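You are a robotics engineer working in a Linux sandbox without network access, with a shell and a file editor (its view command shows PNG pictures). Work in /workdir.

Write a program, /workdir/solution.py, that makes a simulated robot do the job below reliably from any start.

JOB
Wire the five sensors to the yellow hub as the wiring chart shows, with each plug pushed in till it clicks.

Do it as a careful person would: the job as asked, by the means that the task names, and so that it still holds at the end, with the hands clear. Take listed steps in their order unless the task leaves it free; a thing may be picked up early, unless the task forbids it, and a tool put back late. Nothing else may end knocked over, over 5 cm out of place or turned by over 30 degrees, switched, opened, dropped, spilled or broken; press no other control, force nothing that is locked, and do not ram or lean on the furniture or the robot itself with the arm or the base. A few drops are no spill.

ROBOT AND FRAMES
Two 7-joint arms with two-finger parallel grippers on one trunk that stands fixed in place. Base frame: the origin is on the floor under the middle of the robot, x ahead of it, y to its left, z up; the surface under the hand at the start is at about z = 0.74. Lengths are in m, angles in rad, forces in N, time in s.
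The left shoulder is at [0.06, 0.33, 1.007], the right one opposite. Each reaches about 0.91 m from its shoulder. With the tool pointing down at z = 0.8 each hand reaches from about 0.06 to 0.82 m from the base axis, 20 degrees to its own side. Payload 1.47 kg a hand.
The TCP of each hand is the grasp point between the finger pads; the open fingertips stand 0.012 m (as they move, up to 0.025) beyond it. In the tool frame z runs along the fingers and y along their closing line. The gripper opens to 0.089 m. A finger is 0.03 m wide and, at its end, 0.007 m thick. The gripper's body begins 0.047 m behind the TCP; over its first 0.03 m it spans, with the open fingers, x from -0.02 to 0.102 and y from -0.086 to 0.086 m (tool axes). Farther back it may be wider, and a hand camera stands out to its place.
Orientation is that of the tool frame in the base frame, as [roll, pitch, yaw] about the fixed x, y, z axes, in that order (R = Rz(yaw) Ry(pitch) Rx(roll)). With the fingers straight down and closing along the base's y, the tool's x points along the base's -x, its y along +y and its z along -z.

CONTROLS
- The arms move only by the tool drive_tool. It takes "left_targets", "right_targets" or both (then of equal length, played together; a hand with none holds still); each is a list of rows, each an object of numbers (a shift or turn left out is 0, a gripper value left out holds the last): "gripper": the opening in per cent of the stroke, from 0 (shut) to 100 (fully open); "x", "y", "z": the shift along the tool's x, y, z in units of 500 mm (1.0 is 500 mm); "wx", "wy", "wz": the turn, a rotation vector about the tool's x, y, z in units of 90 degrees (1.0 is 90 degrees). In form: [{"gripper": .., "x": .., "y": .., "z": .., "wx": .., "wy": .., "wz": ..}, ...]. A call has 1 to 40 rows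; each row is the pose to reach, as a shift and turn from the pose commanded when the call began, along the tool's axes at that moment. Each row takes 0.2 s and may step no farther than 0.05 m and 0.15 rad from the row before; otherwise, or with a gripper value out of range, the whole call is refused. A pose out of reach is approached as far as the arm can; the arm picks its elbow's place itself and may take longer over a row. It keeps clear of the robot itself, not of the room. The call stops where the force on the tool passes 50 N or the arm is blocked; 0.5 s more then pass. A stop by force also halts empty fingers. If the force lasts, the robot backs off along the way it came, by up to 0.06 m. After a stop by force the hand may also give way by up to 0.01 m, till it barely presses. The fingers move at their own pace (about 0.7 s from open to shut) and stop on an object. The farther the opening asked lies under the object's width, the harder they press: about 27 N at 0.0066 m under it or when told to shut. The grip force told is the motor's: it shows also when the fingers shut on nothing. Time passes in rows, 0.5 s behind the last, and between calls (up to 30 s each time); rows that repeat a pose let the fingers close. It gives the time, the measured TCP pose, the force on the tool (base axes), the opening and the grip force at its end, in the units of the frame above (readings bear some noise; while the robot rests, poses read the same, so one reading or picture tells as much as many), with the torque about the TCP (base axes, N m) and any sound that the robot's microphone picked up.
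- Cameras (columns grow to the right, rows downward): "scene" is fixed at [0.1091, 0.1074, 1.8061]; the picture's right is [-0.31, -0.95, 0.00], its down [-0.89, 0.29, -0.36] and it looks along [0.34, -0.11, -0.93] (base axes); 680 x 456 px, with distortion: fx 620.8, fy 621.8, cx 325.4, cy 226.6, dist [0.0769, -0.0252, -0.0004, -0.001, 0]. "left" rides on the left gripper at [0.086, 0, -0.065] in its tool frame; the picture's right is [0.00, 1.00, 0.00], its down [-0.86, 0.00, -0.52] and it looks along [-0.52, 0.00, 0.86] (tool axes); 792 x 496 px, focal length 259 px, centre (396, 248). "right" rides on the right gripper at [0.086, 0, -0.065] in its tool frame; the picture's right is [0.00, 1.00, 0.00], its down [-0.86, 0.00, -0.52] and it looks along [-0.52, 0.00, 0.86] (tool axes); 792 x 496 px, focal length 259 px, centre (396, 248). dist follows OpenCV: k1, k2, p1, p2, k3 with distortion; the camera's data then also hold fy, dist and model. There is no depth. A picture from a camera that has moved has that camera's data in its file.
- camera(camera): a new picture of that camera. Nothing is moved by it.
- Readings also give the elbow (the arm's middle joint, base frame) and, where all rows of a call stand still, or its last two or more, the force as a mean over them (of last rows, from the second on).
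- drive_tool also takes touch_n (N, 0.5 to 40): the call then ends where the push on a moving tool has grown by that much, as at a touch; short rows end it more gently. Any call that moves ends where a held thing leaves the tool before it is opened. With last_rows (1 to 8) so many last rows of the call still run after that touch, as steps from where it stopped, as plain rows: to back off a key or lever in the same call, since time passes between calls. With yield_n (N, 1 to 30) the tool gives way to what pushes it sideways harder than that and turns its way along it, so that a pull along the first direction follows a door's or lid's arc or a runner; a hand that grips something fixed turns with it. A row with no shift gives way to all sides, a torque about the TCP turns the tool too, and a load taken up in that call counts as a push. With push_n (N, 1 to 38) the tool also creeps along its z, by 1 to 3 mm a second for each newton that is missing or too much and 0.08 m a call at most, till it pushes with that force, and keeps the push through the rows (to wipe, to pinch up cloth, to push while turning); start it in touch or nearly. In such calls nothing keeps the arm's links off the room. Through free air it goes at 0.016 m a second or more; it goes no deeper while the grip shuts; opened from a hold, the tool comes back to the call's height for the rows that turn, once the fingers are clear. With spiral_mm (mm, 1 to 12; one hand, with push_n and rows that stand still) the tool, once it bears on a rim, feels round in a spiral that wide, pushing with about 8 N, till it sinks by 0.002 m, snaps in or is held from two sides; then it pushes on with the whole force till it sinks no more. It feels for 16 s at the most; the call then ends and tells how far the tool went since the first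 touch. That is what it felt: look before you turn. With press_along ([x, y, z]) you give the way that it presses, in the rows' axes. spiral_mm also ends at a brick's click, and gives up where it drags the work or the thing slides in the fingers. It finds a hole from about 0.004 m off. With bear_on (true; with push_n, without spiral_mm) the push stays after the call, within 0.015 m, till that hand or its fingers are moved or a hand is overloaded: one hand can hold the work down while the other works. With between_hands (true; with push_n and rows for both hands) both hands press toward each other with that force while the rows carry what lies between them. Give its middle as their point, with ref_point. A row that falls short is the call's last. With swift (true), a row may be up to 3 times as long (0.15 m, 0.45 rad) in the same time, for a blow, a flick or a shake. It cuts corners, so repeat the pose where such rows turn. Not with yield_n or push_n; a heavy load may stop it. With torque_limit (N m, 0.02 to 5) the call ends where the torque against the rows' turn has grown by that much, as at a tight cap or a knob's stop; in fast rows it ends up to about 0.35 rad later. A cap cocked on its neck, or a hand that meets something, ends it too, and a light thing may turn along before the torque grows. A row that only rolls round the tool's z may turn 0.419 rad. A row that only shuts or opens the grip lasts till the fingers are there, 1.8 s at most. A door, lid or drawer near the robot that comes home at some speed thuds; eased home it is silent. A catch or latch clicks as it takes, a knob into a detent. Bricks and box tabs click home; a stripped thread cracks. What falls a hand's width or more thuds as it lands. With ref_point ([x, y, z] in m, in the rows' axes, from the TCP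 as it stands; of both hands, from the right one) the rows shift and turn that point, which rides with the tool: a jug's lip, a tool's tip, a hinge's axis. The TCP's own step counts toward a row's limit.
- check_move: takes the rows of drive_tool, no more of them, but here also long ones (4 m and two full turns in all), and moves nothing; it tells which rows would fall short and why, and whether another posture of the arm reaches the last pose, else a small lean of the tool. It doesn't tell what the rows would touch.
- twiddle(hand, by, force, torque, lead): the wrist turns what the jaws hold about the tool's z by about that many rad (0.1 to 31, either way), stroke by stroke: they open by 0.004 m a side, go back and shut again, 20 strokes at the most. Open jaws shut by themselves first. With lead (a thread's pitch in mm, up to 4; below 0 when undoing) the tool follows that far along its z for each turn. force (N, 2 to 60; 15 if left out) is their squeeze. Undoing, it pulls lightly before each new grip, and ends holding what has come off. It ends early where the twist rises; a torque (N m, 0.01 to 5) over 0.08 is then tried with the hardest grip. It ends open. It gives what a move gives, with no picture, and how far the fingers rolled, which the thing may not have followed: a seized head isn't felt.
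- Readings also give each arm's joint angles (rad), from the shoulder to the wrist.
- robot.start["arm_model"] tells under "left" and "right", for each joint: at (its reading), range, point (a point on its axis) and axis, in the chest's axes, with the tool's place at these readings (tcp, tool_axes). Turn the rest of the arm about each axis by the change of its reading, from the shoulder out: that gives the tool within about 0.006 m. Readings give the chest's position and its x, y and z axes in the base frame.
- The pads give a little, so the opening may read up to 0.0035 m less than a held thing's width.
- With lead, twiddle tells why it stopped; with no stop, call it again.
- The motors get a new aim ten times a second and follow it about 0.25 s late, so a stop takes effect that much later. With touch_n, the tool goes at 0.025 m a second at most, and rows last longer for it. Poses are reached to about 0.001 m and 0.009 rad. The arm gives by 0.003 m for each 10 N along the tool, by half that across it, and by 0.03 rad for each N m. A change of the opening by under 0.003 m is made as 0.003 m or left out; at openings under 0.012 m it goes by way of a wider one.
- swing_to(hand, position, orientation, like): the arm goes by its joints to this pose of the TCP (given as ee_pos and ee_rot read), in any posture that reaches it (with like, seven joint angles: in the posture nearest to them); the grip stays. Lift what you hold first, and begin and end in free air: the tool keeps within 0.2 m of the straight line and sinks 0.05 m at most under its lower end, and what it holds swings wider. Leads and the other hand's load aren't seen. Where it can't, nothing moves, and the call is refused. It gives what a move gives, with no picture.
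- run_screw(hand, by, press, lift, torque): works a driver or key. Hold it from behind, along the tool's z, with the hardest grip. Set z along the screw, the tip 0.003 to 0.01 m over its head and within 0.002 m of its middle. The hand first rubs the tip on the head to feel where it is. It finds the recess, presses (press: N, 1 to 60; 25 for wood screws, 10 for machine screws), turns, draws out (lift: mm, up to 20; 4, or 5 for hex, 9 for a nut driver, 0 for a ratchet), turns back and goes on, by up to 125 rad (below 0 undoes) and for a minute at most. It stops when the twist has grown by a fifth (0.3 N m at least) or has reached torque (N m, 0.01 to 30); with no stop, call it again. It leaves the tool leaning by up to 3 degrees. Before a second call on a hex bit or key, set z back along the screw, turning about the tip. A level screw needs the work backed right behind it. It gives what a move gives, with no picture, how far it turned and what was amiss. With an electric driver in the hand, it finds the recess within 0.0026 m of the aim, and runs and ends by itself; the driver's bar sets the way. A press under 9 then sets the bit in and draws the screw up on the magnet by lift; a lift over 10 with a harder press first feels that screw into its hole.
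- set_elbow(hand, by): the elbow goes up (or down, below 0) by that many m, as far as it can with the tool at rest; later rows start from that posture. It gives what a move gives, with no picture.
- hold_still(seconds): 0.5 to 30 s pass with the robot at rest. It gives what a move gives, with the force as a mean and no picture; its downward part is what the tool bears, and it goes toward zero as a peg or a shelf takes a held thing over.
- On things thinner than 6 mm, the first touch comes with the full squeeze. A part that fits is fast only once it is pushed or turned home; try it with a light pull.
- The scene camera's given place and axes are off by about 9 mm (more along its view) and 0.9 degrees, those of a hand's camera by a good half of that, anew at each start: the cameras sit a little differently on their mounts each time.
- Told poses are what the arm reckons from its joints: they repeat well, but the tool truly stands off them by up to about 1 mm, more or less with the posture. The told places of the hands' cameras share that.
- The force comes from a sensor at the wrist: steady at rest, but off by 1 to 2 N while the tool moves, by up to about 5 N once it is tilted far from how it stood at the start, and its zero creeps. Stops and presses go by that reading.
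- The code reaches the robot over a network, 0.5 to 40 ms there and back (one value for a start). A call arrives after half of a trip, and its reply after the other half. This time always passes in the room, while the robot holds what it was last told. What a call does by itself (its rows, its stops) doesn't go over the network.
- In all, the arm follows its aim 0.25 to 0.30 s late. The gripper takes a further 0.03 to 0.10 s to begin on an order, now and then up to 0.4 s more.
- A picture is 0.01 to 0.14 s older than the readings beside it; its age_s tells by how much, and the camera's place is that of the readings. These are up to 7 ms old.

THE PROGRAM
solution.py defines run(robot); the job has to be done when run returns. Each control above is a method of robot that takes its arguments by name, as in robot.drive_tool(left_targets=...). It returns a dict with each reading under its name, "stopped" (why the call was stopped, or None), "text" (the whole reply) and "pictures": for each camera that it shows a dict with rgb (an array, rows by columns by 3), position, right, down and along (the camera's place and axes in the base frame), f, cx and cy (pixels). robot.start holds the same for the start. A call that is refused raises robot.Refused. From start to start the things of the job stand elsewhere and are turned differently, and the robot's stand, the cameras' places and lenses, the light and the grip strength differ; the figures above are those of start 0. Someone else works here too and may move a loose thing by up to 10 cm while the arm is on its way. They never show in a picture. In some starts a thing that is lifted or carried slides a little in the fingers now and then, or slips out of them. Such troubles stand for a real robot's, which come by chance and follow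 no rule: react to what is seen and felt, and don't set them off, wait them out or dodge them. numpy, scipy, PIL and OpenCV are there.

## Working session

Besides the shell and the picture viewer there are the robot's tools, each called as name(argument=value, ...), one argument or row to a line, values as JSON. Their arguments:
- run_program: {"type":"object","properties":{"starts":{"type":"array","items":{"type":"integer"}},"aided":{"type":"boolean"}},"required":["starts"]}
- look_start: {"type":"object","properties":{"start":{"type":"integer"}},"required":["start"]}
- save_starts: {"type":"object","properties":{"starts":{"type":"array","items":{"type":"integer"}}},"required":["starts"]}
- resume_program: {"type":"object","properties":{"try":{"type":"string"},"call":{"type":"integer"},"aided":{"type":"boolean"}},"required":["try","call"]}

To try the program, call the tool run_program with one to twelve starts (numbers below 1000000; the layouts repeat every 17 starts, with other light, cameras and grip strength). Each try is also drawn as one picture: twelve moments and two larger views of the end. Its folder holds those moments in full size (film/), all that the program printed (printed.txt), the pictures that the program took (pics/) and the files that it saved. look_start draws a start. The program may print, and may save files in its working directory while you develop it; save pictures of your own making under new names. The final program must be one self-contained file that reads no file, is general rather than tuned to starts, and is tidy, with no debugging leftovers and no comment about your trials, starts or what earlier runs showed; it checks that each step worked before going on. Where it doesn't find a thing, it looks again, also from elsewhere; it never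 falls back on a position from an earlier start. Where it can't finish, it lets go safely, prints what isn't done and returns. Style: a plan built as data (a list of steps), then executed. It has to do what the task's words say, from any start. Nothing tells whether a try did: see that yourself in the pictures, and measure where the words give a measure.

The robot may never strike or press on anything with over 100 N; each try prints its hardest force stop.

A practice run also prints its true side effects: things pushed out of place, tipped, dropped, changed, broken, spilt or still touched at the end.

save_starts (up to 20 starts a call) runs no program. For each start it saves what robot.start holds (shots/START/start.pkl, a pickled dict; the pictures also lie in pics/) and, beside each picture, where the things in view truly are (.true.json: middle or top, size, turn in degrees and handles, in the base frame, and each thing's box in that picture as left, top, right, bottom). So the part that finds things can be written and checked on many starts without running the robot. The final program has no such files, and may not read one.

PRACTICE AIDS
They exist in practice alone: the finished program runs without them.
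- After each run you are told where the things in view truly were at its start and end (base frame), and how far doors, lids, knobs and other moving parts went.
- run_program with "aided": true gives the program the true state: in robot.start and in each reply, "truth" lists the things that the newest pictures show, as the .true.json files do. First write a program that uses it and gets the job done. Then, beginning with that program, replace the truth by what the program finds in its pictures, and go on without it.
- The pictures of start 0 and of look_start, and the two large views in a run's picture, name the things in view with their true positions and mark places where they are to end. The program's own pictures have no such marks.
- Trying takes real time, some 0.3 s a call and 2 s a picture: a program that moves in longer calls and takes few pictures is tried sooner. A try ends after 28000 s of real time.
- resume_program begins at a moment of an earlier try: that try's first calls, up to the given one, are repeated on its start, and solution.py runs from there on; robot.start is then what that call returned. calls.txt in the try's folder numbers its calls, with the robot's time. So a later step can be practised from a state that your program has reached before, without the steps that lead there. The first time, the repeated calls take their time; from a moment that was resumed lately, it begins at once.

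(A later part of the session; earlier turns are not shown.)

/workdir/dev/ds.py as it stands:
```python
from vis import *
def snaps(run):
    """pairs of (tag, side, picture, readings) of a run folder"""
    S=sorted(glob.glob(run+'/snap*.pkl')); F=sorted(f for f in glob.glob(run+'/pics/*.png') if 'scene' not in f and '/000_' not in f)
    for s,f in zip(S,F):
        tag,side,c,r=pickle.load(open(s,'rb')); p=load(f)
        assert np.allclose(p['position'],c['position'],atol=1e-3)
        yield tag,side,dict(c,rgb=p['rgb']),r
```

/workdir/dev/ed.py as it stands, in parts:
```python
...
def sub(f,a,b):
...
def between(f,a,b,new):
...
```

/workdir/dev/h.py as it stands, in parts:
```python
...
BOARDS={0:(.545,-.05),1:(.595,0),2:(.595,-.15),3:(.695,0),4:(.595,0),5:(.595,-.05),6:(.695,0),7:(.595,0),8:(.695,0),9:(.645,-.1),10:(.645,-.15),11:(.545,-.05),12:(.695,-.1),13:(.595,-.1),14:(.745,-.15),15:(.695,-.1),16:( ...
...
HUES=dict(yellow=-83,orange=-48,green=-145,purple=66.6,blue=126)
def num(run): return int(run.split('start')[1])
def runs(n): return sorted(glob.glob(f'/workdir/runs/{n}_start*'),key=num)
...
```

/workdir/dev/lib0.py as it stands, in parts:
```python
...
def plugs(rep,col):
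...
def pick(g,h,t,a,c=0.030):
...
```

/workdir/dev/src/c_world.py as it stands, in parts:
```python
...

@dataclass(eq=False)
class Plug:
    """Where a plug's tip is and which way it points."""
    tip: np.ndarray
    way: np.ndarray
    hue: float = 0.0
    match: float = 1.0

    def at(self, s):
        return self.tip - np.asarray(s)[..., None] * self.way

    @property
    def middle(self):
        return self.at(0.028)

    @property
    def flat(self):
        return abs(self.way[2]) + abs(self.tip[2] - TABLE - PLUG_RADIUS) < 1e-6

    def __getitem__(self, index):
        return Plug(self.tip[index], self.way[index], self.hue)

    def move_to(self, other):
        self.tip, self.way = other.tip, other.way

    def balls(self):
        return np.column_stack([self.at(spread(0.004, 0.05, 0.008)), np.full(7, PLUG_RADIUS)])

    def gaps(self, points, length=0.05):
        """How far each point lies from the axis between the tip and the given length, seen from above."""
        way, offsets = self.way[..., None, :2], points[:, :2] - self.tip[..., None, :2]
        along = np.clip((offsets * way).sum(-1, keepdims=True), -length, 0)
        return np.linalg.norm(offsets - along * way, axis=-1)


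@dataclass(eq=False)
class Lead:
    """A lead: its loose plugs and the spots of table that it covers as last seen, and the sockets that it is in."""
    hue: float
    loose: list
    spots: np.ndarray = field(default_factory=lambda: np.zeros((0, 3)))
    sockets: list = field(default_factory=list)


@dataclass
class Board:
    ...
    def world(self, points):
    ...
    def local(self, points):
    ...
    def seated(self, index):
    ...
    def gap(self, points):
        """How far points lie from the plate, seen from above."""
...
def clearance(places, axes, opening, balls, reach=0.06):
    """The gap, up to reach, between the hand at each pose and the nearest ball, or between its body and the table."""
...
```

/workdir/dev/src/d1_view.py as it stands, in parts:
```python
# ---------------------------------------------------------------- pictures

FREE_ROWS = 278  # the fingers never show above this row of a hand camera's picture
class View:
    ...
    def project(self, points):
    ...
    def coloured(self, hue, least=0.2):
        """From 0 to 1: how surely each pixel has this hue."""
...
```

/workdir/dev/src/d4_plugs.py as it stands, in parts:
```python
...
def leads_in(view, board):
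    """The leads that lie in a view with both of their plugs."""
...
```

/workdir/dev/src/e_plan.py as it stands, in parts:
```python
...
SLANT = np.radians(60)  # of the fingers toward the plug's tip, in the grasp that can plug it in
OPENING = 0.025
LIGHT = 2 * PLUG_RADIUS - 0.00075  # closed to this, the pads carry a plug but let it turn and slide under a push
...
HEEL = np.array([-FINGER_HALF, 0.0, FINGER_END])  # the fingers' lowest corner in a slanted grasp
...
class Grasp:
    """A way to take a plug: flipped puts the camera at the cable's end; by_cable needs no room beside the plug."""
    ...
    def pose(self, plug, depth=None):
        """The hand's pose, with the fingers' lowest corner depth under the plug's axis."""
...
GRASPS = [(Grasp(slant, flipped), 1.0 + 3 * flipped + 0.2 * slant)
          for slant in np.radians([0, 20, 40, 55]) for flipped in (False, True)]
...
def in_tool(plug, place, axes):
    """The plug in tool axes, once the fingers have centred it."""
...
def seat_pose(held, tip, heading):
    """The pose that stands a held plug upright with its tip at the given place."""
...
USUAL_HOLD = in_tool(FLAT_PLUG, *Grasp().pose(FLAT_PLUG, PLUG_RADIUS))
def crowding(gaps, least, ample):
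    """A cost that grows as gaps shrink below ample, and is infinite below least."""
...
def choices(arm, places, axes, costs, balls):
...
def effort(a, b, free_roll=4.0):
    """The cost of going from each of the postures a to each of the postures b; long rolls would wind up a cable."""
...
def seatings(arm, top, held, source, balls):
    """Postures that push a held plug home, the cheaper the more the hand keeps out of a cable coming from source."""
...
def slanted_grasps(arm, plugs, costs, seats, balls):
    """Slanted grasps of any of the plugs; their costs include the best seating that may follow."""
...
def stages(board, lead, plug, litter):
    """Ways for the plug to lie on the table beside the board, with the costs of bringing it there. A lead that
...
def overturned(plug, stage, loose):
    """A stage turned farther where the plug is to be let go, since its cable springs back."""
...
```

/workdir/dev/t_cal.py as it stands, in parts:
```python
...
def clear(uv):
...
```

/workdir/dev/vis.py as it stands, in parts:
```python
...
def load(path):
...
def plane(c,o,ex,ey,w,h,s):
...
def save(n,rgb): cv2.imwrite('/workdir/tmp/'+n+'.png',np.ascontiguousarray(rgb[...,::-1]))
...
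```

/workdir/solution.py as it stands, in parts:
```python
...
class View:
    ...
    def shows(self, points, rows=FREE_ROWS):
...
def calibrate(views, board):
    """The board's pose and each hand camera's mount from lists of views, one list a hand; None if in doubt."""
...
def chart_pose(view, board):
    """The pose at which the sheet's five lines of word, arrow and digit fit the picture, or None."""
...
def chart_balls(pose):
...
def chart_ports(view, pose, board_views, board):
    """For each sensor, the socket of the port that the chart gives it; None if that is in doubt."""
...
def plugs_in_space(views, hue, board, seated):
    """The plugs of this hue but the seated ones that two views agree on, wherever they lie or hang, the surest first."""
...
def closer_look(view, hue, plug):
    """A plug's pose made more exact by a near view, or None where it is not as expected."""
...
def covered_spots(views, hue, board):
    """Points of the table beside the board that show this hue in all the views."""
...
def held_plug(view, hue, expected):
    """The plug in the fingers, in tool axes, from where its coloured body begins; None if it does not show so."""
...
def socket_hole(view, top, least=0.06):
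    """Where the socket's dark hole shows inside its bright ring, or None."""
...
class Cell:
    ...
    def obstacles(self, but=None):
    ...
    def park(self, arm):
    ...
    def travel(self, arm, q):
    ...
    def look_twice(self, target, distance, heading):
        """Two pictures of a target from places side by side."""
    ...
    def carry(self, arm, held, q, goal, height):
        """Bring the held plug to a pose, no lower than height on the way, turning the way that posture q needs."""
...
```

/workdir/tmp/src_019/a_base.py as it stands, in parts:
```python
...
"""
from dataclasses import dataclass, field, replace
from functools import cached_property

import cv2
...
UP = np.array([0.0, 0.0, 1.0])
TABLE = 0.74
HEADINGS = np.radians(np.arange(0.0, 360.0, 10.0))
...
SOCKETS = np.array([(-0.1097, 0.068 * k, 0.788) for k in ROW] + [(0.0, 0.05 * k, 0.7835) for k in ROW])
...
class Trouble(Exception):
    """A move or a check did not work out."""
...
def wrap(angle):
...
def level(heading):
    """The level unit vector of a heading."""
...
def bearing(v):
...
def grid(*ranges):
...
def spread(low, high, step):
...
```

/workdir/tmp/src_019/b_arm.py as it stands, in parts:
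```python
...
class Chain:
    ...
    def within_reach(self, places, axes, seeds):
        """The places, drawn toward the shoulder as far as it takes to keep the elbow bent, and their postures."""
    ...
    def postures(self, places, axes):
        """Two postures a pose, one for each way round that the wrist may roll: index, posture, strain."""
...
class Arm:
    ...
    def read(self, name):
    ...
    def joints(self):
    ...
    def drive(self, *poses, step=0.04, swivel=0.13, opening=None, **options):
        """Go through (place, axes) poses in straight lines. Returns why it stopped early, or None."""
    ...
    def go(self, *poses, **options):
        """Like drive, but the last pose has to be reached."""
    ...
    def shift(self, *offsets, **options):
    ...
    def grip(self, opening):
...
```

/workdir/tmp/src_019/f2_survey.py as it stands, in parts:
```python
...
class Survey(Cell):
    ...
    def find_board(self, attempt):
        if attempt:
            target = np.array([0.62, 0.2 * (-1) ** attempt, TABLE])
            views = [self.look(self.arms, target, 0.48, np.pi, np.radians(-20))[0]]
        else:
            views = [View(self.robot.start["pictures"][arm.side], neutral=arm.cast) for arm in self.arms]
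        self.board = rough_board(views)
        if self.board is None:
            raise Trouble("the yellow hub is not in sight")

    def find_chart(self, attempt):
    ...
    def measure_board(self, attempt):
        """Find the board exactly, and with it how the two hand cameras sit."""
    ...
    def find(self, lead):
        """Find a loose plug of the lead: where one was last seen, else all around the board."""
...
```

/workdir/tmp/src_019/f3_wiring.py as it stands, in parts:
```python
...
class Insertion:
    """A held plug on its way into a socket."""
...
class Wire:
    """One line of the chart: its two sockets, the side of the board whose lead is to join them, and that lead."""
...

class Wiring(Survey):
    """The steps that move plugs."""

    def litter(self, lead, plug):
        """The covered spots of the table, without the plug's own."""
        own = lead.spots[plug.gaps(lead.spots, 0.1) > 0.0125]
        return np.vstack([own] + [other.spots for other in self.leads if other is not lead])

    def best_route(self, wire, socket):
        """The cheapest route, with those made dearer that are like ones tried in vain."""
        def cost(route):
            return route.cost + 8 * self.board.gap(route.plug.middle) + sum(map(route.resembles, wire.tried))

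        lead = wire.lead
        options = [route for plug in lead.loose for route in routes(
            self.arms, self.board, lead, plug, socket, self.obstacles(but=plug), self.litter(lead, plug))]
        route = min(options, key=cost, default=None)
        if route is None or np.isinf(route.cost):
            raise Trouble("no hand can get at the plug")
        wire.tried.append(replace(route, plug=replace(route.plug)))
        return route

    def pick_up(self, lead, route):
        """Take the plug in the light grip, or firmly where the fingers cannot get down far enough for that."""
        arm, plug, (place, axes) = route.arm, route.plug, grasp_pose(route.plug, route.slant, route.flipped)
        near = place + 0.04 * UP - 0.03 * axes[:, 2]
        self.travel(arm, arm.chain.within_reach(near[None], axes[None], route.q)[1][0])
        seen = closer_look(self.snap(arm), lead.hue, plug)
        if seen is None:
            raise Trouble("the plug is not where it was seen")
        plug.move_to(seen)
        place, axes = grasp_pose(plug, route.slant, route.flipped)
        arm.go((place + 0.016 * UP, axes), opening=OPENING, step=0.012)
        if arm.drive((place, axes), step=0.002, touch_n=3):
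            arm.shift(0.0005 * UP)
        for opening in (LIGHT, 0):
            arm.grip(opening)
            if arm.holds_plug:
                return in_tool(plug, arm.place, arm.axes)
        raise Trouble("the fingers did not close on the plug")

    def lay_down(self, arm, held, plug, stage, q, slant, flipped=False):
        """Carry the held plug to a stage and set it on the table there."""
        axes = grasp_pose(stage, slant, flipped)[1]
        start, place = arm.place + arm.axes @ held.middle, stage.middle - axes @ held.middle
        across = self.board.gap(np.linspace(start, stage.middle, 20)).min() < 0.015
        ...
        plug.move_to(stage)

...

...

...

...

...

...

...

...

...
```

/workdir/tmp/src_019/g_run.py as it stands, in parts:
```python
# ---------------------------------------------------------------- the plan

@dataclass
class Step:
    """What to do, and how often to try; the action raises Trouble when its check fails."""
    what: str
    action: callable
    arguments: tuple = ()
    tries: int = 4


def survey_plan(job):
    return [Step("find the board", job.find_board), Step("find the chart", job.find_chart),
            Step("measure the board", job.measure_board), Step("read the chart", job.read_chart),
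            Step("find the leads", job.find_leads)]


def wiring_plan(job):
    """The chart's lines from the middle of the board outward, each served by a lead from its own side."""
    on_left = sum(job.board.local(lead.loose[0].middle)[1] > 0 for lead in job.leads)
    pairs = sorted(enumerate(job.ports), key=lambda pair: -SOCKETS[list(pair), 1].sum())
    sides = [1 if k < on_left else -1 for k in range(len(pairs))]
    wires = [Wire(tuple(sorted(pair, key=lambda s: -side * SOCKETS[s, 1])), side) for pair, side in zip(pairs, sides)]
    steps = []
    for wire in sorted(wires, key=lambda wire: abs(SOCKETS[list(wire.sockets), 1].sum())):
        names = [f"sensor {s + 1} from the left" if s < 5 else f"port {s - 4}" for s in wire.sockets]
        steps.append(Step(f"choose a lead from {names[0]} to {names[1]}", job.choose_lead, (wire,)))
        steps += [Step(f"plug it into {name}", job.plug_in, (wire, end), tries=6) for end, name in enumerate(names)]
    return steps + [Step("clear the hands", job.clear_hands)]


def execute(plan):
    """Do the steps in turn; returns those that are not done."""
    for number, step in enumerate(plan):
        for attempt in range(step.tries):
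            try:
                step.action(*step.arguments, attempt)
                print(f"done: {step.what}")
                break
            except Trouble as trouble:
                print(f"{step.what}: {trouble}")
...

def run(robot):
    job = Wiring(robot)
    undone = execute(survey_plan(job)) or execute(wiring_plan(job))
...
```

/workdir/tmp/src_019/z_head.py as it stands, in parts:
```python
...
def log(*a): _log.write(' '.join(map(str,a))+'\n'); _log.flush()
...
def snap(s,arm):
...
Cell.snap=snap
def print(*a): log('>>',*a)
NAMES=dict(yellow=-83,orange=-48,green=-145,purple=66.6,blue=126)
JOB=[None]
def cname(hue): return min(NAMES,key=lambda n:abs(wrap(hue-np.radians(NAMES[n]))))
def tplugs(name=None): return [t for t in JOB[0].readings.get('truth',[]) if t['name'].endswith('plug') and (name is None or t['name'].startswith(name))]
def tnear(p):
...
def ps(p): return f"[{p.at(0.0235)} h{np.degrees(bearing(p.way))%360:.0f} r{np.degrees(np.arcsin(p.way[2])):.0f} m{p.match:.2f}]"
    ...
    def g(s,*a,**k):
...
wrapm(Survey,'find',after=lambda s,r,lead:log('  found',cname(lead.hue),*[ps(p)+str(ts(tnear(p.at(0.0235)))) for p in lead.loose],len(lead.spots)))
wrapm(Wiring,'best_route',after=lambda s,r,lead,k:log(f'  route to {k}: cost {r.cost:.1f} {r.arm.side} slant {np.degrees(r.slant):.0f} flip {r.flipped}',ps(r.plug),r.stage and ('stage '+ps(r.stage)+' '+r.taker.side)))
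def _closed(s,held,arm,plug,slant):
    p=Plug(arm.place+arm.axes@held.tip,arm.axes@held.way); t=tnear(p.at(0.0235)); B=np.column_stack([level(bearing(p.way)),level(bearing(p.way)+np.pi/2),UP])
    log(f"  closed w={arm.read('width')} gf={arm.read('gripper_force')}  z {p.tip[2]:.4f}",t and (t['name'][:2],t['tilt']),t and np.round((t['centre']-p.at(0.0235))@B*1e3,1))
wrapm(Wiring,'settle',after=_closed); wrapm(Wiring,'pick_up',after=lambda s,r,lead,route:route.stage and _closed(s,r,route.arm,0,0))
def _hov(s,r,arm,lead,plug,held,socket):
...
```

```bash
cd /workdir/dev; python3 - <<'E'
from ed import *
between('e_plan.py','@dataclass\nclass Route',None,'''@dataclass
class Route:
    """How a plug gets into the slanted grasp: at once, or by way of a stage where it is laid down."""
    cost: float
    arm: Arm
    plug: Plug
    q: np.ndarray
    grasp: Grasp = Grasp()
    stage: Plug = None
    stage_q: np.ndarray = None
    lets_go: bool = False

    def resembles(self, other):
        if (self.arm, self.grasp.flipped, self.grasp.by_cable) != (other.arm, other.grasp.flipped, other.grasp.by_cable):
            return False
        return np.linalg.norm((self.stage or self.plug).at(0.06) - (other.stage or other.plug).at(0.06)) < 0.03


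def picks(arm, plug, balls):
    """The arm's cheapest grasps of a plug, two of each kind, with posture and cost."""
    places, axes = map(np.array, zip(*[grasp.pose(plug) for grasp, _ in GRASPS]))
    costs = []
    for (grasp, cost), place, tool in zip(GRASPS, places, axes):
        gaps = clearance(place + np.outer([0, 0.004], UP), np.array([tool] * 2), grasp.opening, balls)
        full, shallow = 2 * crowding(gaps, -0.003 if grasp.by_cable else -0.001, 0.005)
        costs.append(cost + min(full, shallow + 1.5 + 3 * grasp.slant))
    found = choices(arm, places, axes, np.array(costs), balls)
    ranked = [(GRASPS[found.index[k]][0], found.q[k], found.cost[k]) for k in np.argsort(found.cost)]
    kinds = [[pick for pick in ranked if (pick[0].flipped, pick[0].by_cable) == tuple(kind)] for kind in grid([0, 1], [0, 1])]
    return [pick for kind in kinds for pick in kind[:2]]


def routes(arms, board, lead, plug, socket, balls, litter):
    """The best routes of each kind for bringing a plug to a socket."""
    laid, lay_costs = stages(board, lead, plug, litter)
    starts = [(arm, *pick) for arm in arms for pick in picks(arm, plug, balls)]
    for taker in arms:
        seats = seatings(taker, board.socket(socket), USUAL_HOLD, plug.at(0.12), balls)
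        if plug.flat and plug.gaps(litter).min(initial=1) > 0.021:
            found = slanted_grasps(taker, plug[None], 0.0, seats, balls)
            yield from (Route(cost, taker, plug, q) for q, cost in zip(found.q, found.cost))
        takes = slanted_grasps(taker, laid, lay_costs, seats, balls)
        best = np.argsort(takes.cost)[:40]
        for arm, grasp, first, pick_cost in starts if len(takes) else ():
            lets_go = grasp.passing or arm is not taker
            stage = overturned(plug, laid[takes.index[best]], lets_go)
            places, axes = grasp.pose(stage)
            costs = takes.cost[best] + crowding(clearance(places, axes, grasp.opening, balls), 0.002, 0.01)
            lays = choices(arm, places, axes, costs + pick_cost + 3 * (arm is not taker), balls)
            for k, q, cost in zip(lays.index, lays.q, lays.cost + effort(first[None], lays.q, 2.0)[0]):
                if not lets_go:
                    cost += 2 * max(0, abs(q[6] - takes.q[best[k], 6]) - 1.5)
                yield Route(cost, arm, plug, first, grasp, stage[k], q, lets_go)


''')
between('f3_wiring.py','class Wiring(Survey)',None,'''class Wiring(Survey):
    """The steps that move plugs."""

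    def is_filled(self, socket):
        return any(socket in lead.sockets for lead in self.leads)

    def choose_lead(self, wire):
        """The unused lead nearest to the board, if possible on the wire's side of it and not tried in vain."""
        def cost(lead):
            y = np.mean([self.board.local(plug.middle)[1] for plug in lead.loose])
            return abs(y) + 0.3 * (y * wire.side < 0) + 0.04 * lead.failures

        if wire.lead is None or not set(wire.lead.sockets) & set(wire.sockets):
            wire.lead = min((lead for lead in self.leads if not lead.sockets), key=cost)
        return wire.lead

    def litter(self, lead, plug):
        """The covered spots of the table, without the plug's own."""
        own = lead.spots[plug.gaps(lead.spots, 0.1) > 0.0125]
        return np.vstack([own] + [other.spots for other in self.leads if other is not lead])

    def best_route(self, wire, socket):
        """The cheapest route, with those made dearer that are like ones tried in vain."""
        def cost(route):
            return route.cost + 8 * self.board.gap(route.plug.middle) + sum(map(route.resembles, wire.tried))

        lead = wire.lead
        options = [route for plug in lead.loose for route in routes(
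            self.arms, self.board, lead, plug, socket, self.obstacles(but=plug), self.litter(lead, plug))]
        route = min(options, key=cost, default=None)
        if route is None or np.isinf(route.cost):
            raise Trouble("no hand can get at the plug")
        wire.tried.append(replace(route, plug=replace(route.plug)))
        return route

    def pick_up(self, lead, route):
        """Take the plug in the light grip, or firmly where the fingers cannot get down far enough for that."""
        arm, plug, grasp = route.arm, route.plug, route.grasp
        place, axes = grasp.pose(plug)
        near = place + 0.04 * UP - 0.03 * axes[:, 2]
        self.travel(arm, arm.chain.within_reach(near[None], axes[None], route.q)[1][0])
        seen = closer_look(self.snap(arm), lead.hue, plug)
        if seen is None and not grasp.by_cable:
            raise Trouble("the plug is not where it was seen")
        plug.move_to(seen or plug)
        place, axes = grasp.pose(plug)
        arm.go((place + 0.016 * UP, axes), opening=grasp.opening, step=0.012)
        if arm.drive((place, axes), step=0.002, touch_n=3):
            arm.shift(0.0005 * UP)
        for opening in (0,) if grasp.by_cable else (LIGHT, 0):
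            arm.grip(opening)
            if arm.holds_plug or grasp.by_cable and arm.holds_something:
                return in_tool(plug, arm.place, arm.axes)
        raise Trouble("the fingers did not close on the plug")

    def lay_down(self, arm, held, plug, stage, q, grasp):
        """Carry the held plug to a stage and set it on the table there."""
        axes = grasp.pose(stage)[1]
        start, place = arm.place + arm.axes @ held.middle, stage.middle - axes @ held.middle
        across = self.board.gap(np.linspace(start, stage.middle, 20)).min() < 0.015
        self.carry(arm, held, q, (place + 0.01 * UP, axes), 0.85 if across else TABLE + 0.03)
        arm.drive((place - 0.0005 * UP, axes), step=0.003, touch_n=4)
        plug.move_to(stage)

    def settle(self, arm, lead, plug, slant):
        """Tilt the lightly closed fingers to the slanted grasp, slide them down to the table and shut them.
        That lays the plug flat, so it is known how it lies in the hand; if it looks otherwise, it is gripped anew."""
        if arm.read("gripper_force") > 8:
            arm.grip(LIGHT)
        if slant < SLANT:
            arm.go(*[Grasp(tilt).pose(plug) for tilt in spread(slant, SLANT, 0.1)[1:]])
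        for _ in range(3):
            if not arm.shift(-0.009 * UP, step=0.001, touch_n=4):
                raise Trouble("the fingers did not come down on the table")
            table = (arm.place + arm.axes @ HEEL)[2]
            arm.grip(0)
            if not arm.holds_plug:
                raise Trouble("the plug slid out of the fingers")
            view = self.snap(arm)
            flat = Plug(plug.tip + np.clip(table - TABLE, -0.002, 0.002) * UP, plug.way)
            held = held_plug(view, lead.hue, in_tool(flat, arm.place, arm.axes))
            if held is not None and nose_excess(view, held) < 0.0018 and arm.read("width") < 0.0154:
                return held
            arm.grip(LIGHT + 0.004)
            arm.shift(0.0035 * UP)
            arm.grip(LIGHT)
        raise Trouble("the plug does not lie flat in the fingers")

    def take(self, wire, socket):
        """Get a plug of the wire's lead into the slanted grasp of a hand that can reach the socket."""
        for _ in range(3):
            self.find(wire.lead)
            route = self.best_route(wire, socket)
            arm, plug, held = route.arm, route.plug, self.pick_up(wire.lead, route)
            if route.stage is not None:
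                self.lay_down(arm, held, plug, route.stage, route.stage_q, route.grasp)
            if not route.lets_go:
                return arm, plug, self.settle(arm, wire.lead, plug, route.grasp.slant)
            self.let_go(arm)
        raise Trouble("the plug does not come to lie within reach")

    def let_go(self, arm):
        arm.grip(OPENING)
        arm.shift(0.03 * UP - 0.05 * arm.axes[:, 2], step=0.02)

    def hover(self, arm, lead, plug, held, socket):
        """Bring the plug over the socket and look at both. Returns the heading, the hold and the socket's top."""
        top = self.board.socket(socket)
        seats = seatings(arm, top, held, plug.at(0.12), self.obstacles(but=plug))
        if not len(seats):
            raise Trouble("the hand cannot stand the plug over its socket")
        best = (effort(arm.joints[None], seats.q)[0] + seats.cost).argmin()
        heading = HEADINGS[seats.index[best]]
        height = 0.86 if any(other.sockets for other in self.leads) else 0.82
        self.carry(arm, held, seats.q[best], seat_pose(held, top + 0.045 * UP, heading), height)
        view = self.snap(arm)
        held, hole = held_plug(view, lead.hue, held), socket_hole(view, top)
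        if held is None or not 0.02 < (held.tip - HEEL) @ held.way < 0.039:
            raise Trouble("the plug does not sit right in the fingers")
        return heading, held, top if hole is None else (top + hole) / 2

    def put_back(self, arm, held, plug):
        """Lay a plug that would not go in where it was taken from."""
        place, axes = Grasp().pose(plug)
        _, q, _ = arm.chain.postures(place[None], axes[None])
        if len(q):
            self.lay_down(arm, held, plug, plug, q[effort(arm.joints[None], q)[0].argmin()], Grasp())

    def plug_in(self, wire, socket, attempt):
        lead = self.choose_lead(wire)
        lead.failures += 1
        arm, plug, held = self.take(wire, socket)
        try:
            Insertion(arm, *self.hover(arm, lead, plug, held, socket)).run()
        except Trouble:
            if arm.holds_plug:
                self.put_back(arm, held, plug)
            raise
        lead.sockets.append(socket)
        lead.loose, lead.failures = [other for other in lead.loose if other is not plug] or [plug], 0
        wire.tried.clear()
        self.let_go(arm)

    def free_hands(self):
        """After a mishap: set down whatever a hand still holds, and draw the low hands back."""
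        for arm in self.arms:
            if arm.holds_something and arm.place[2] > TABLE + 0.03:
                arm.shift((TABLE + 0.03 - arm.place[2]) * UP, step=0.005, touch_n=3)
            if arm.holds_something or arm.place[2] < 0.9:
                self.let_go(arm)

    def inspect(self, attempt):
        """Look whether a socket that took its plug has lost it since."""
        views = self.look_twice(self.board.world([-0.055, 0, 0.79]), 0.24, np.pi + self.board.yaw)
        for lead in self.leads:
            for socket in lead.sockets[:]:
                top = self.board.socket(socket)
                if any(view.shows(top) and socket_hole(view, top, 0.3) is not None for view in views):
                    print(f"{socket_name(socket)} is empty again")
                    lead.sockets.remove(socket)

    def clear_hands(self, attempt):
        for arm in self.arms:
            self.park(arm)


''')
sub('c_world.py','''    sockets: list = field(default_factory=list)
''','''    sockets: list = field(default_factory=list)
    failures: int = 0
''')
sub('c_world.py','''@dataclass
class Board:''','''def socket_name(index):
    return f"sensor {index + 1} from the left" if index < 5 else f"port {index - 4}"


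@dataclass
class Board:''')
sub('b_arm.py','''    @property
    def holds_plug(self):
        return 0.011 < self.read("width") < 0.0175 and self.read("gripper_force") > 0.7
''','''    @property
    def holds_something(self):
        return self.read("width") > 0.001 and self.read("gripper_force") > 0.7

    @property
    def holds_plug(self):
        return self.holds_something and 0.011 < self.read("width") < 0.0175
''')
sub('f2_survey.py','''        if attempt:
            self.find_chart(attempt)
''','''        if attempt:
            self.find_chart(attempt)
        if attempt > 1:
            self.measure_board(attempt - 1)
''')
open('g_run.py','w').write('''# ---------------------------------------------------------------- the plan

ROUNDS = 4


@dataclass
class Step:
    """What to do and how often to try. The action raises Trouble when its check fails; where there is
    a test of whether the step's work stands, the step is left out while it does."""
    what: str
    action: callable
    stands: callable = None
    tries: int = 4


def survey_plan(job):
    return [Step("find the board", job.find_board), Step("find the chart", job.find_chart),
            Step("measure the board", job.measure_board), Step("read the chart", job.read_chart),
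            Step("find the leads", job.find_leads)]


def wiring_plan(job):
    """The chart's lines from the middle of the board outward, each served by a lead from its own side."""
    on_left = sum(job.board.local(lead.loose[0].middle)[1] > 0 for lead in job.leads)
    pairs = sorted(enumerate(job.ports), key=lambda pair: -SOCKETS[list(pair), 1].sum())
    sides = [1 if k < on_left else -1 for k in range(len(pairs))]
    wires = [Wire(tuple(sorted(pair, key=lambda s: -side * SOCKETS[s, 1])), side) for pair, side in zip(pairs, sides)]
    wires.sort(key=lambda wire: abs(SOCKETS[list(wire.sockets), 1].sum()))
    steps = [Step(f"plug the lead between {' and '.join(map(socket_name, wire.sockets))} into {socket_name(socket)}",
                  partial(job.plug_in, wire, socket), partial(job.is_filled, socket), tries=6)
             for wire in wires for socket in wire.sockets]
    return steps + [Step("inspect the sockets", job.inspect), Step("clear the hands", job.clear_hands)]


def attempt(job, step):
    for number in range(step.tries):
        try:
            step.action(number)
            print(f"done: {step.what}")
            return True
        except Exception as trouble:
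            print(f"{step.what}: {trouble}")
            with suppress(Trouble):
                job.free_hands()
    return False


def execute(job, plan, rounds):
    """Go through the plan, and again while some of its work does not stand. Returns the steps that are not done."""
    for _ in range(rounds):
        failed = [step for step in plan if not (step.stands and step.stands()) and not attempt(job, step)]
        undone = [step for step in plan if (not step.stands() if step.stands else step in failed)]
        if not undone:
            break
    return undone


def run(robot):
    job = Wiring(robot)
    for step in survey_plan(job):
        if not attempt(job, step):
            print(f"NOT DONE: {step.what}, and all of the wiring")
            return
    for step in execute(job, wiring_plan(job), ROUNDS):
        print(f"NOT DONE: {step.what}")
''')
sub('a_base.py','''from dataclasses import dataclass, field, replace
from functools import cached_property
''','''from contextlib import suppress
from dataclasses import dataclass, field, replace
from functools import cached_property, partial
''')
sub('z_head.py',"def print(*a): log('>>',*a)","""def print(*a):
    import sys,re
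    log('>>',*[re.sub(r'plug the lead between .* into ','',str(x)) for x in a])
    e=sys.exc_info()[1]
    if e is not None and not isinstance(e,Trouble): log(traceback.format_exc())""")
sub('z_head.py',"slant {np.degrees(r.slant):.0f} flip {r.flipped}',ps(r.plug),r.stage and ('stage '+ps(r.stage)+' '+r.taker.side)))","s{np.degrees(r.grasp.slant):.0f}'+' FLIP'*r.grasp.flipped+' CABLE'*r.grasp.by_cable+' LETGO'*r.lets_go,ps(r.plug),r.stage and ('stage '+ps(r.stage))))")
sub('z_head.py',"def _closed(s,held,arm,plug,slant):","""_ne=nose_excess
def nose_excess(view,held):
    e=_ne(view,held); t=tnear(view.tool[0]+view.tool[1]@held.at(0.0235)); log(f"  nose {e*1e3:.1f} s={(held.tip-HEEL)@held.way*1e3:.1f}",t and t['tilt']); return e
def _closed(s,held,arm,lead,plug,slant):""")
sub('z_head.py',"_closed(s,r,route.arm,0,0)","_closed(s,r,route.arm,0,0,0)")
sub('z_head.py',"def run(robot):\n    try:","ROUNDS=2\ndef run(robot):\n    try:")
E
./build.sh z_head.py; grep -n "grasp_pose" src/[a-g]*.py; python3 -m pyflakes /workdir/solution.py 2>&1 | head
cat > t_r3.py <<'E'
from h import *
class R: pass
for run,i,name,socks,target in (('019_start3',3,'green',{'green':[6]},3),('019_start9',9,'blue',dict(purple=[9,2],orange=[0,7],yellow=[5,1],green=[6,3]),4)):
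    V=list(views('/workdir/runs/'+run))
    rb=R(); rb.start=pickle.load(open(f'../shots/{i}/start.pkl','rb')); c=Wiring(rb)
    c.board=V[-1][2]; c.chart=chart_balls(chart_pose(V[0][1],c.board))
    vs=[V[-2][1],V[-1][1]]
    for n,hh in HUES.items():
        l=Lead(np.radians(hh),[]); l.sockets=socks.get(n,[])
        if n==name: G=l
        l.loose=plugs_in_space(vs,l.hue,c.board,[c.board.seated(s) for s in l.sockets])[:2-len(l.sockets)]
        l.spots=covered_spots(vs,l.hue,c.board); c.leads.append(l)
    w=Wire((target,6),1,G); t=time.time()
    for k in range(3):
        x=c.best_route(w,target); print(x.cost,x.arm.side,x.grasp,x.plug.middle,x.stage.middle,np.degrees(bearing(x.stage.way)),time.time()-t)
# chart reading on all stored surveys
for r in runs('013')+runs('019')+runs('017'):
    V=[]
    for x in views(r):
        V.append(x)
        if len(V)>7: break
    bv=[v for _,v,_,_ in V[1:7]]; b=calibrate([bv[:3],bv[3:]],V[-1][2])[0]
    print(num(r),chart_ports(V[0][1],chart_pose(V[0][1],b),bv,b),end=' ')
E
python3 t_r3.py
```

```text
1668 /workdir/solution.py
python3.13: No module named pyflakes
9.31918123212218 left Grasp(slant=np.float64(0.6108652381980153), flipped=False, by_cable=True) [0.508 0.281 0.747] [0.547 0.4   0.747] 99.89295434084237 0.4942765235900879
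9.45420800115266 left Grasp(slant=np.float64(0.6108652381980153), flipped=False, by_cable=True) [0.508 0.281 0.747] [0.601 0.41  0.747] 79.89295434084237 0.990638017654419
9.618963771257407 left Grasp(slant=np.float64(0.6108652381980153), flipped=True, by_cable=True) [0.508 0.281 0.747] [0.521 0.24  0.747] -99.89295434084237 1.5007104873657227Traceback (most recent call last):
  File "/workdir/dev/t_r3.py", line 15, in <module>
    x=c.best_route(w,target); print(x.cost,x.arm.side,x.grasp,x.plug.middle,x.stage.middle,np.degrees(bearing(x.stage.way)),time.time()-t)
  File "/workdir/dev/src/f3_wiring.py", line 114, in best_route
    raise Trouble("no hand can get at the plug")
h.Trouble: no hand can get at the plug
```

```bash
cd /workdir/dev; cat > t_x.py <<'E'
from h import *
V=list(views('/workdir/runs/019_start9'))
b=V[-1][2]
vs=[V[-2][1],V[-1][1]]
P=plugs_in_space(vs,np.radians(126),b,[]); print([(p.middle,p.way,p.match) for p in P])
for p in P[:2]:
    balls=np.vstack([b.balls()]+[q.balls() for q in P[:2] if q is not p])
    print([ (round(np.degrees(g.slant)),int(g.flipped),int(g.by_cable),round(1e3*clearance(*[x[None] for x in g.pose(p)],g.opening,balls)[0])) for g,_ in GRASPS])
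c=[V[k][1] for k in range(len(V)) if V[k][0].startswith('pick')][-1]
vis.save('a',vis.grid([vs[0].rgb.astype(np.uint8),c.rgb.astype(np.uint8)],2))
E
python3 t_x.py
```

```text
[(array([ 0.636, -0.316,  0.747]), array([ 0.407, -0.913,  0.   ]), np.float64(0.8510411671314819)), (array([ 0.651, -0.301,  0.747]), array([ 0.658, -0.753,  0.   ]), np.float64(0.798706635091623))]
[(0, 0, 0, -7), (0, 1, 0, -7), (20, 0, 0, -7), (20, 1, 0, -7), (40, 0, 0, -7), (40, 1, 0, -7), (55, 0, 0, -7), (55, 1, 0, -25), (15, 0, 1, -8), (15, 1, 1, -8), (35, 0, 1, -4), (35, 1, 1, -4), (55, 0, 1, -8), (55, 1, 1, -27)]
[(0, 0, 0, -8), (0, 1, 0, -8), (20, 0, 0, -8), (20, 1, 0, -8), (40, 0, 0, -8), (40, 1, 0, -8), (55, 0, 0, -8), (55, 1, 0, -25), (15, 0, 1, -4), (15, 1, 1, -4), (35, 0, 1, 0), (35, 1, 1, -4), (55, 0, 1, -6), (55, 1, 1, -27)]
```

View /workdir/tmp/a.png

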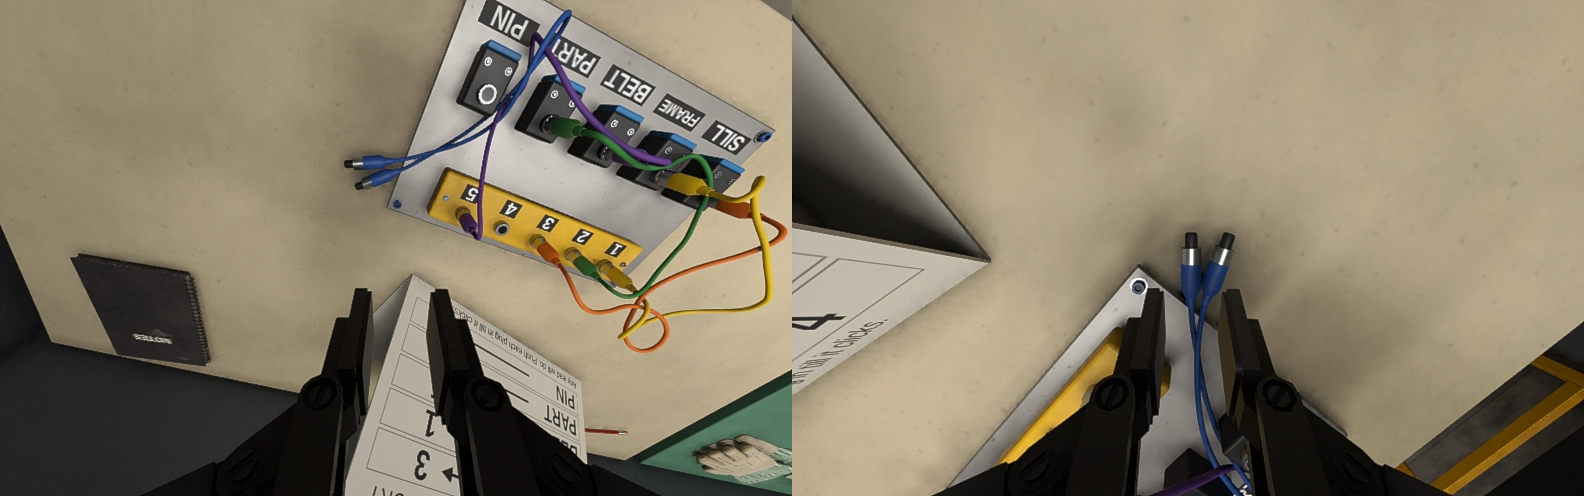

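```bash
cd /workdir/dev; cat > t_x.py <<'E'
from h import *
ims=[]
for i in range(17):
    st=pickle.load(open(f'../shots/{i}/start.pkl','rb')); bx,by=BOARDS[i]
    row=[]
    for side,sg in (('left',1),('right',-1)):
        c=dict(st['pictures']['scene']); c={k:(np.array(v) if k!='f' else v) for k,v in c.items()}
        c=dict(st['pictures'][side]); c={k:(np.array(v) if k!='f' else v) for k,v in c.items()}
        row.append(vis.plane(c,[bx-0.06,by+sg*0.38,0.745],[0,-1,0],[-1,0,0],0.40,0.40,0.0018))
    im=np.hstack(row); cv2.putText(im,str(i),(5,20),0,0.7,(255,0,0),2); ims.append(im)
vis.save('a',vis.grid(ims,4))
E
python3 t_x.py
```

```text
(no output)
```

View /workdir/tmp/a.png

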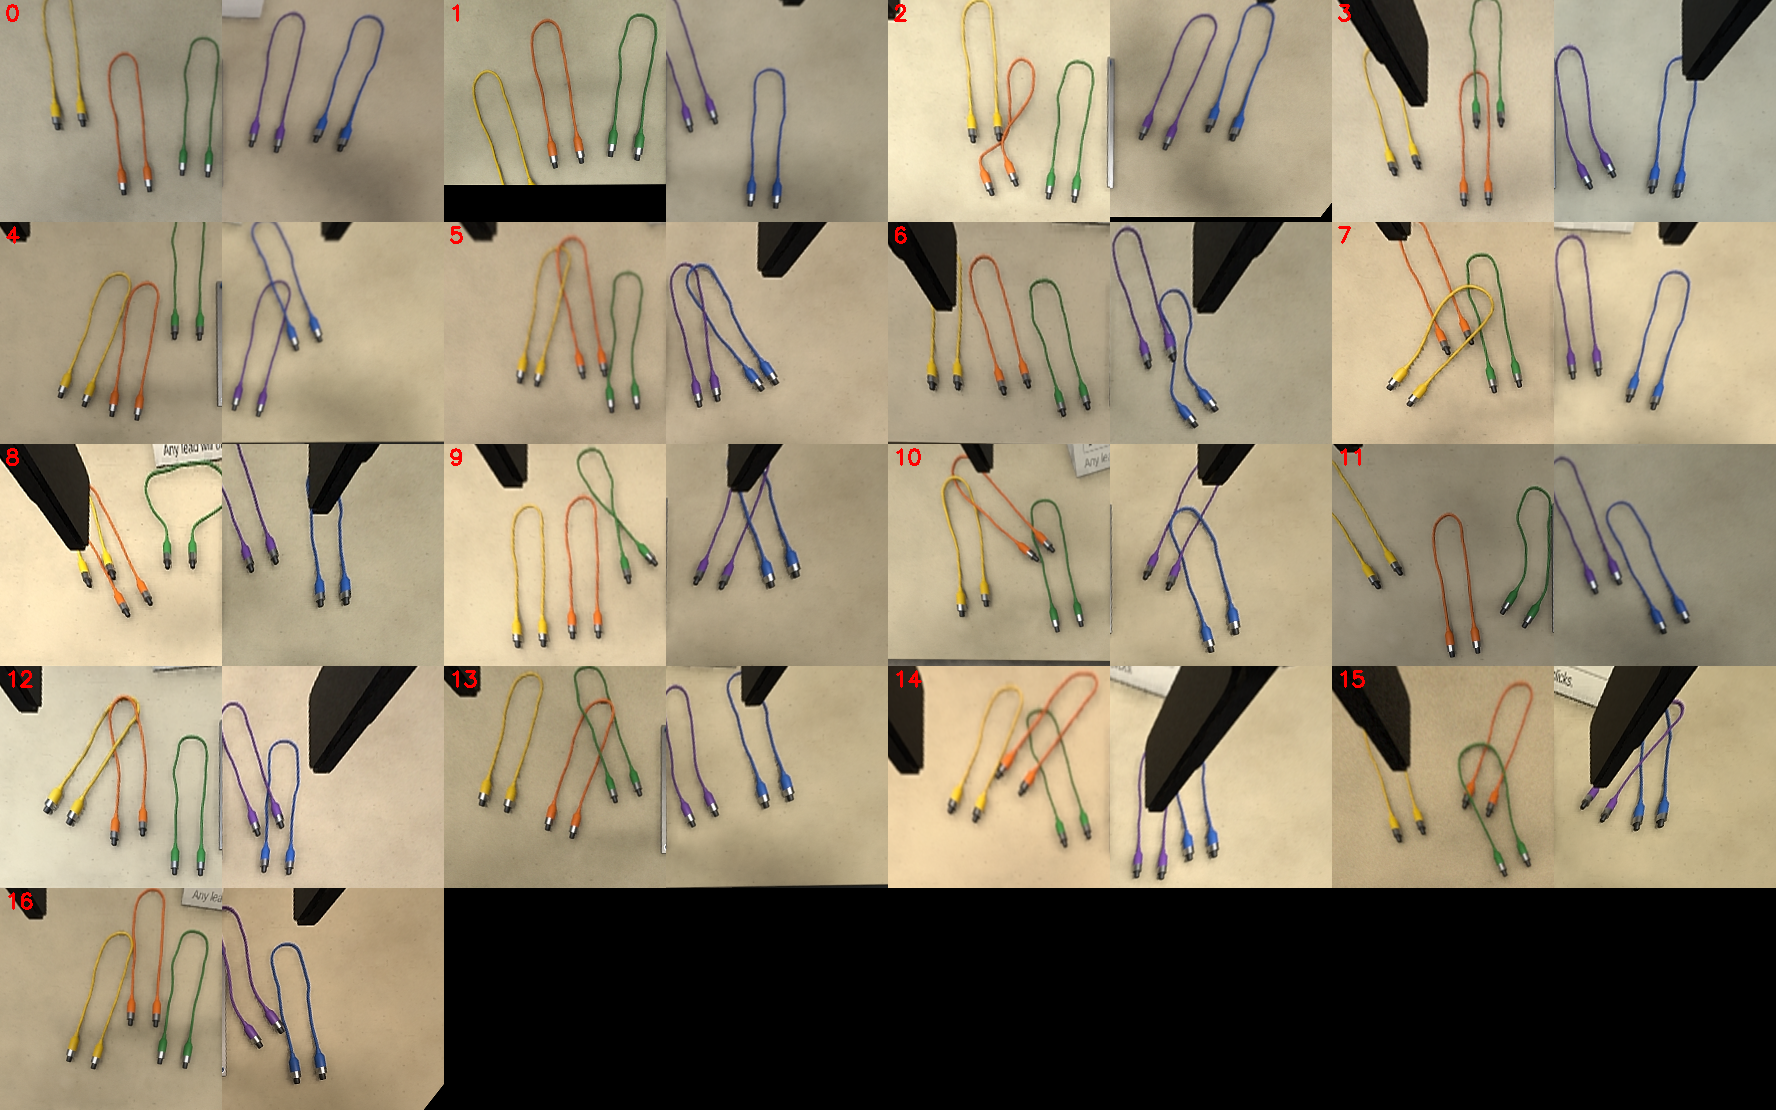

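```bash
cd /workdir/dev; cat > t_x.py <<'E'
from h import *
def overlaps(view, leads):
    """For each lead, by how many pixels each of the others lies across it."""
    masks = [view.coloured(lead.hue, 0.15)[:FREE_ROWS] for lead in leads]
    offsets = [np.round(reach * level(h)[:2]).astype(int) for h in HEADINGS[:18] for reach in (5, 8)]
    bridged = [np.max([np.minimum(np.roll(m, o, (0, 1)), np.roll(m, -o, (0, 1))) for o in offsets], 0) for m in masks]
    return np.array([[np.sum(np.minimum(b, m) > 0.5) for m in masks] for b in bridged])*(1-np.eye(len(leads),dtype=int))
ims=[]
cn=lambda hue:min(HUES,key=lambda n:abs(wrap(hue-np.radians(HUES[n]))))[0]
for r in runs('013')+runs('019')[:3]:
    V=[x for x in views(r) if 'find_leads' in x[0]][:2] if '013' not in r else list(views(r))[-2:]
    for k,(tag,v,b,_) in enumerate(V):
        L=[l for l in leads_in(v,b) if (b.local(l.loose[0].tip)[1]>0)==k]
        o=overlaps(v,L); txt=' '.join(f"{cn(L[j].hue)}/{cn(L[i].hue)}{o[i,j]}" for i in range(len(L)) for j in range(len(L)) if o[i,j])
        if not txt: continue
        P=np.mean([p.at(0.13) for l in L for p in l.loose],0); p=v.project(P).astype(int)
        y0=np.clip(p[1]-75,0,400); x0=p[0]-95
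        c=cv2.resize(v.rgb[y0:y0+160,x0:x0+190].astype(np.uint8),None,fx=2.3,fy=2.3,interpolation=cv2.INTER_CUBIC)
        cv2.putText(c,f"{num(r)%17} "+txt,(5,20),0,0.6,(255,0,0),2); ims.append(c)
vis.save('a',vis.grid(ims,4))
E
python3 t_x.py
```

```text
(no output)
```

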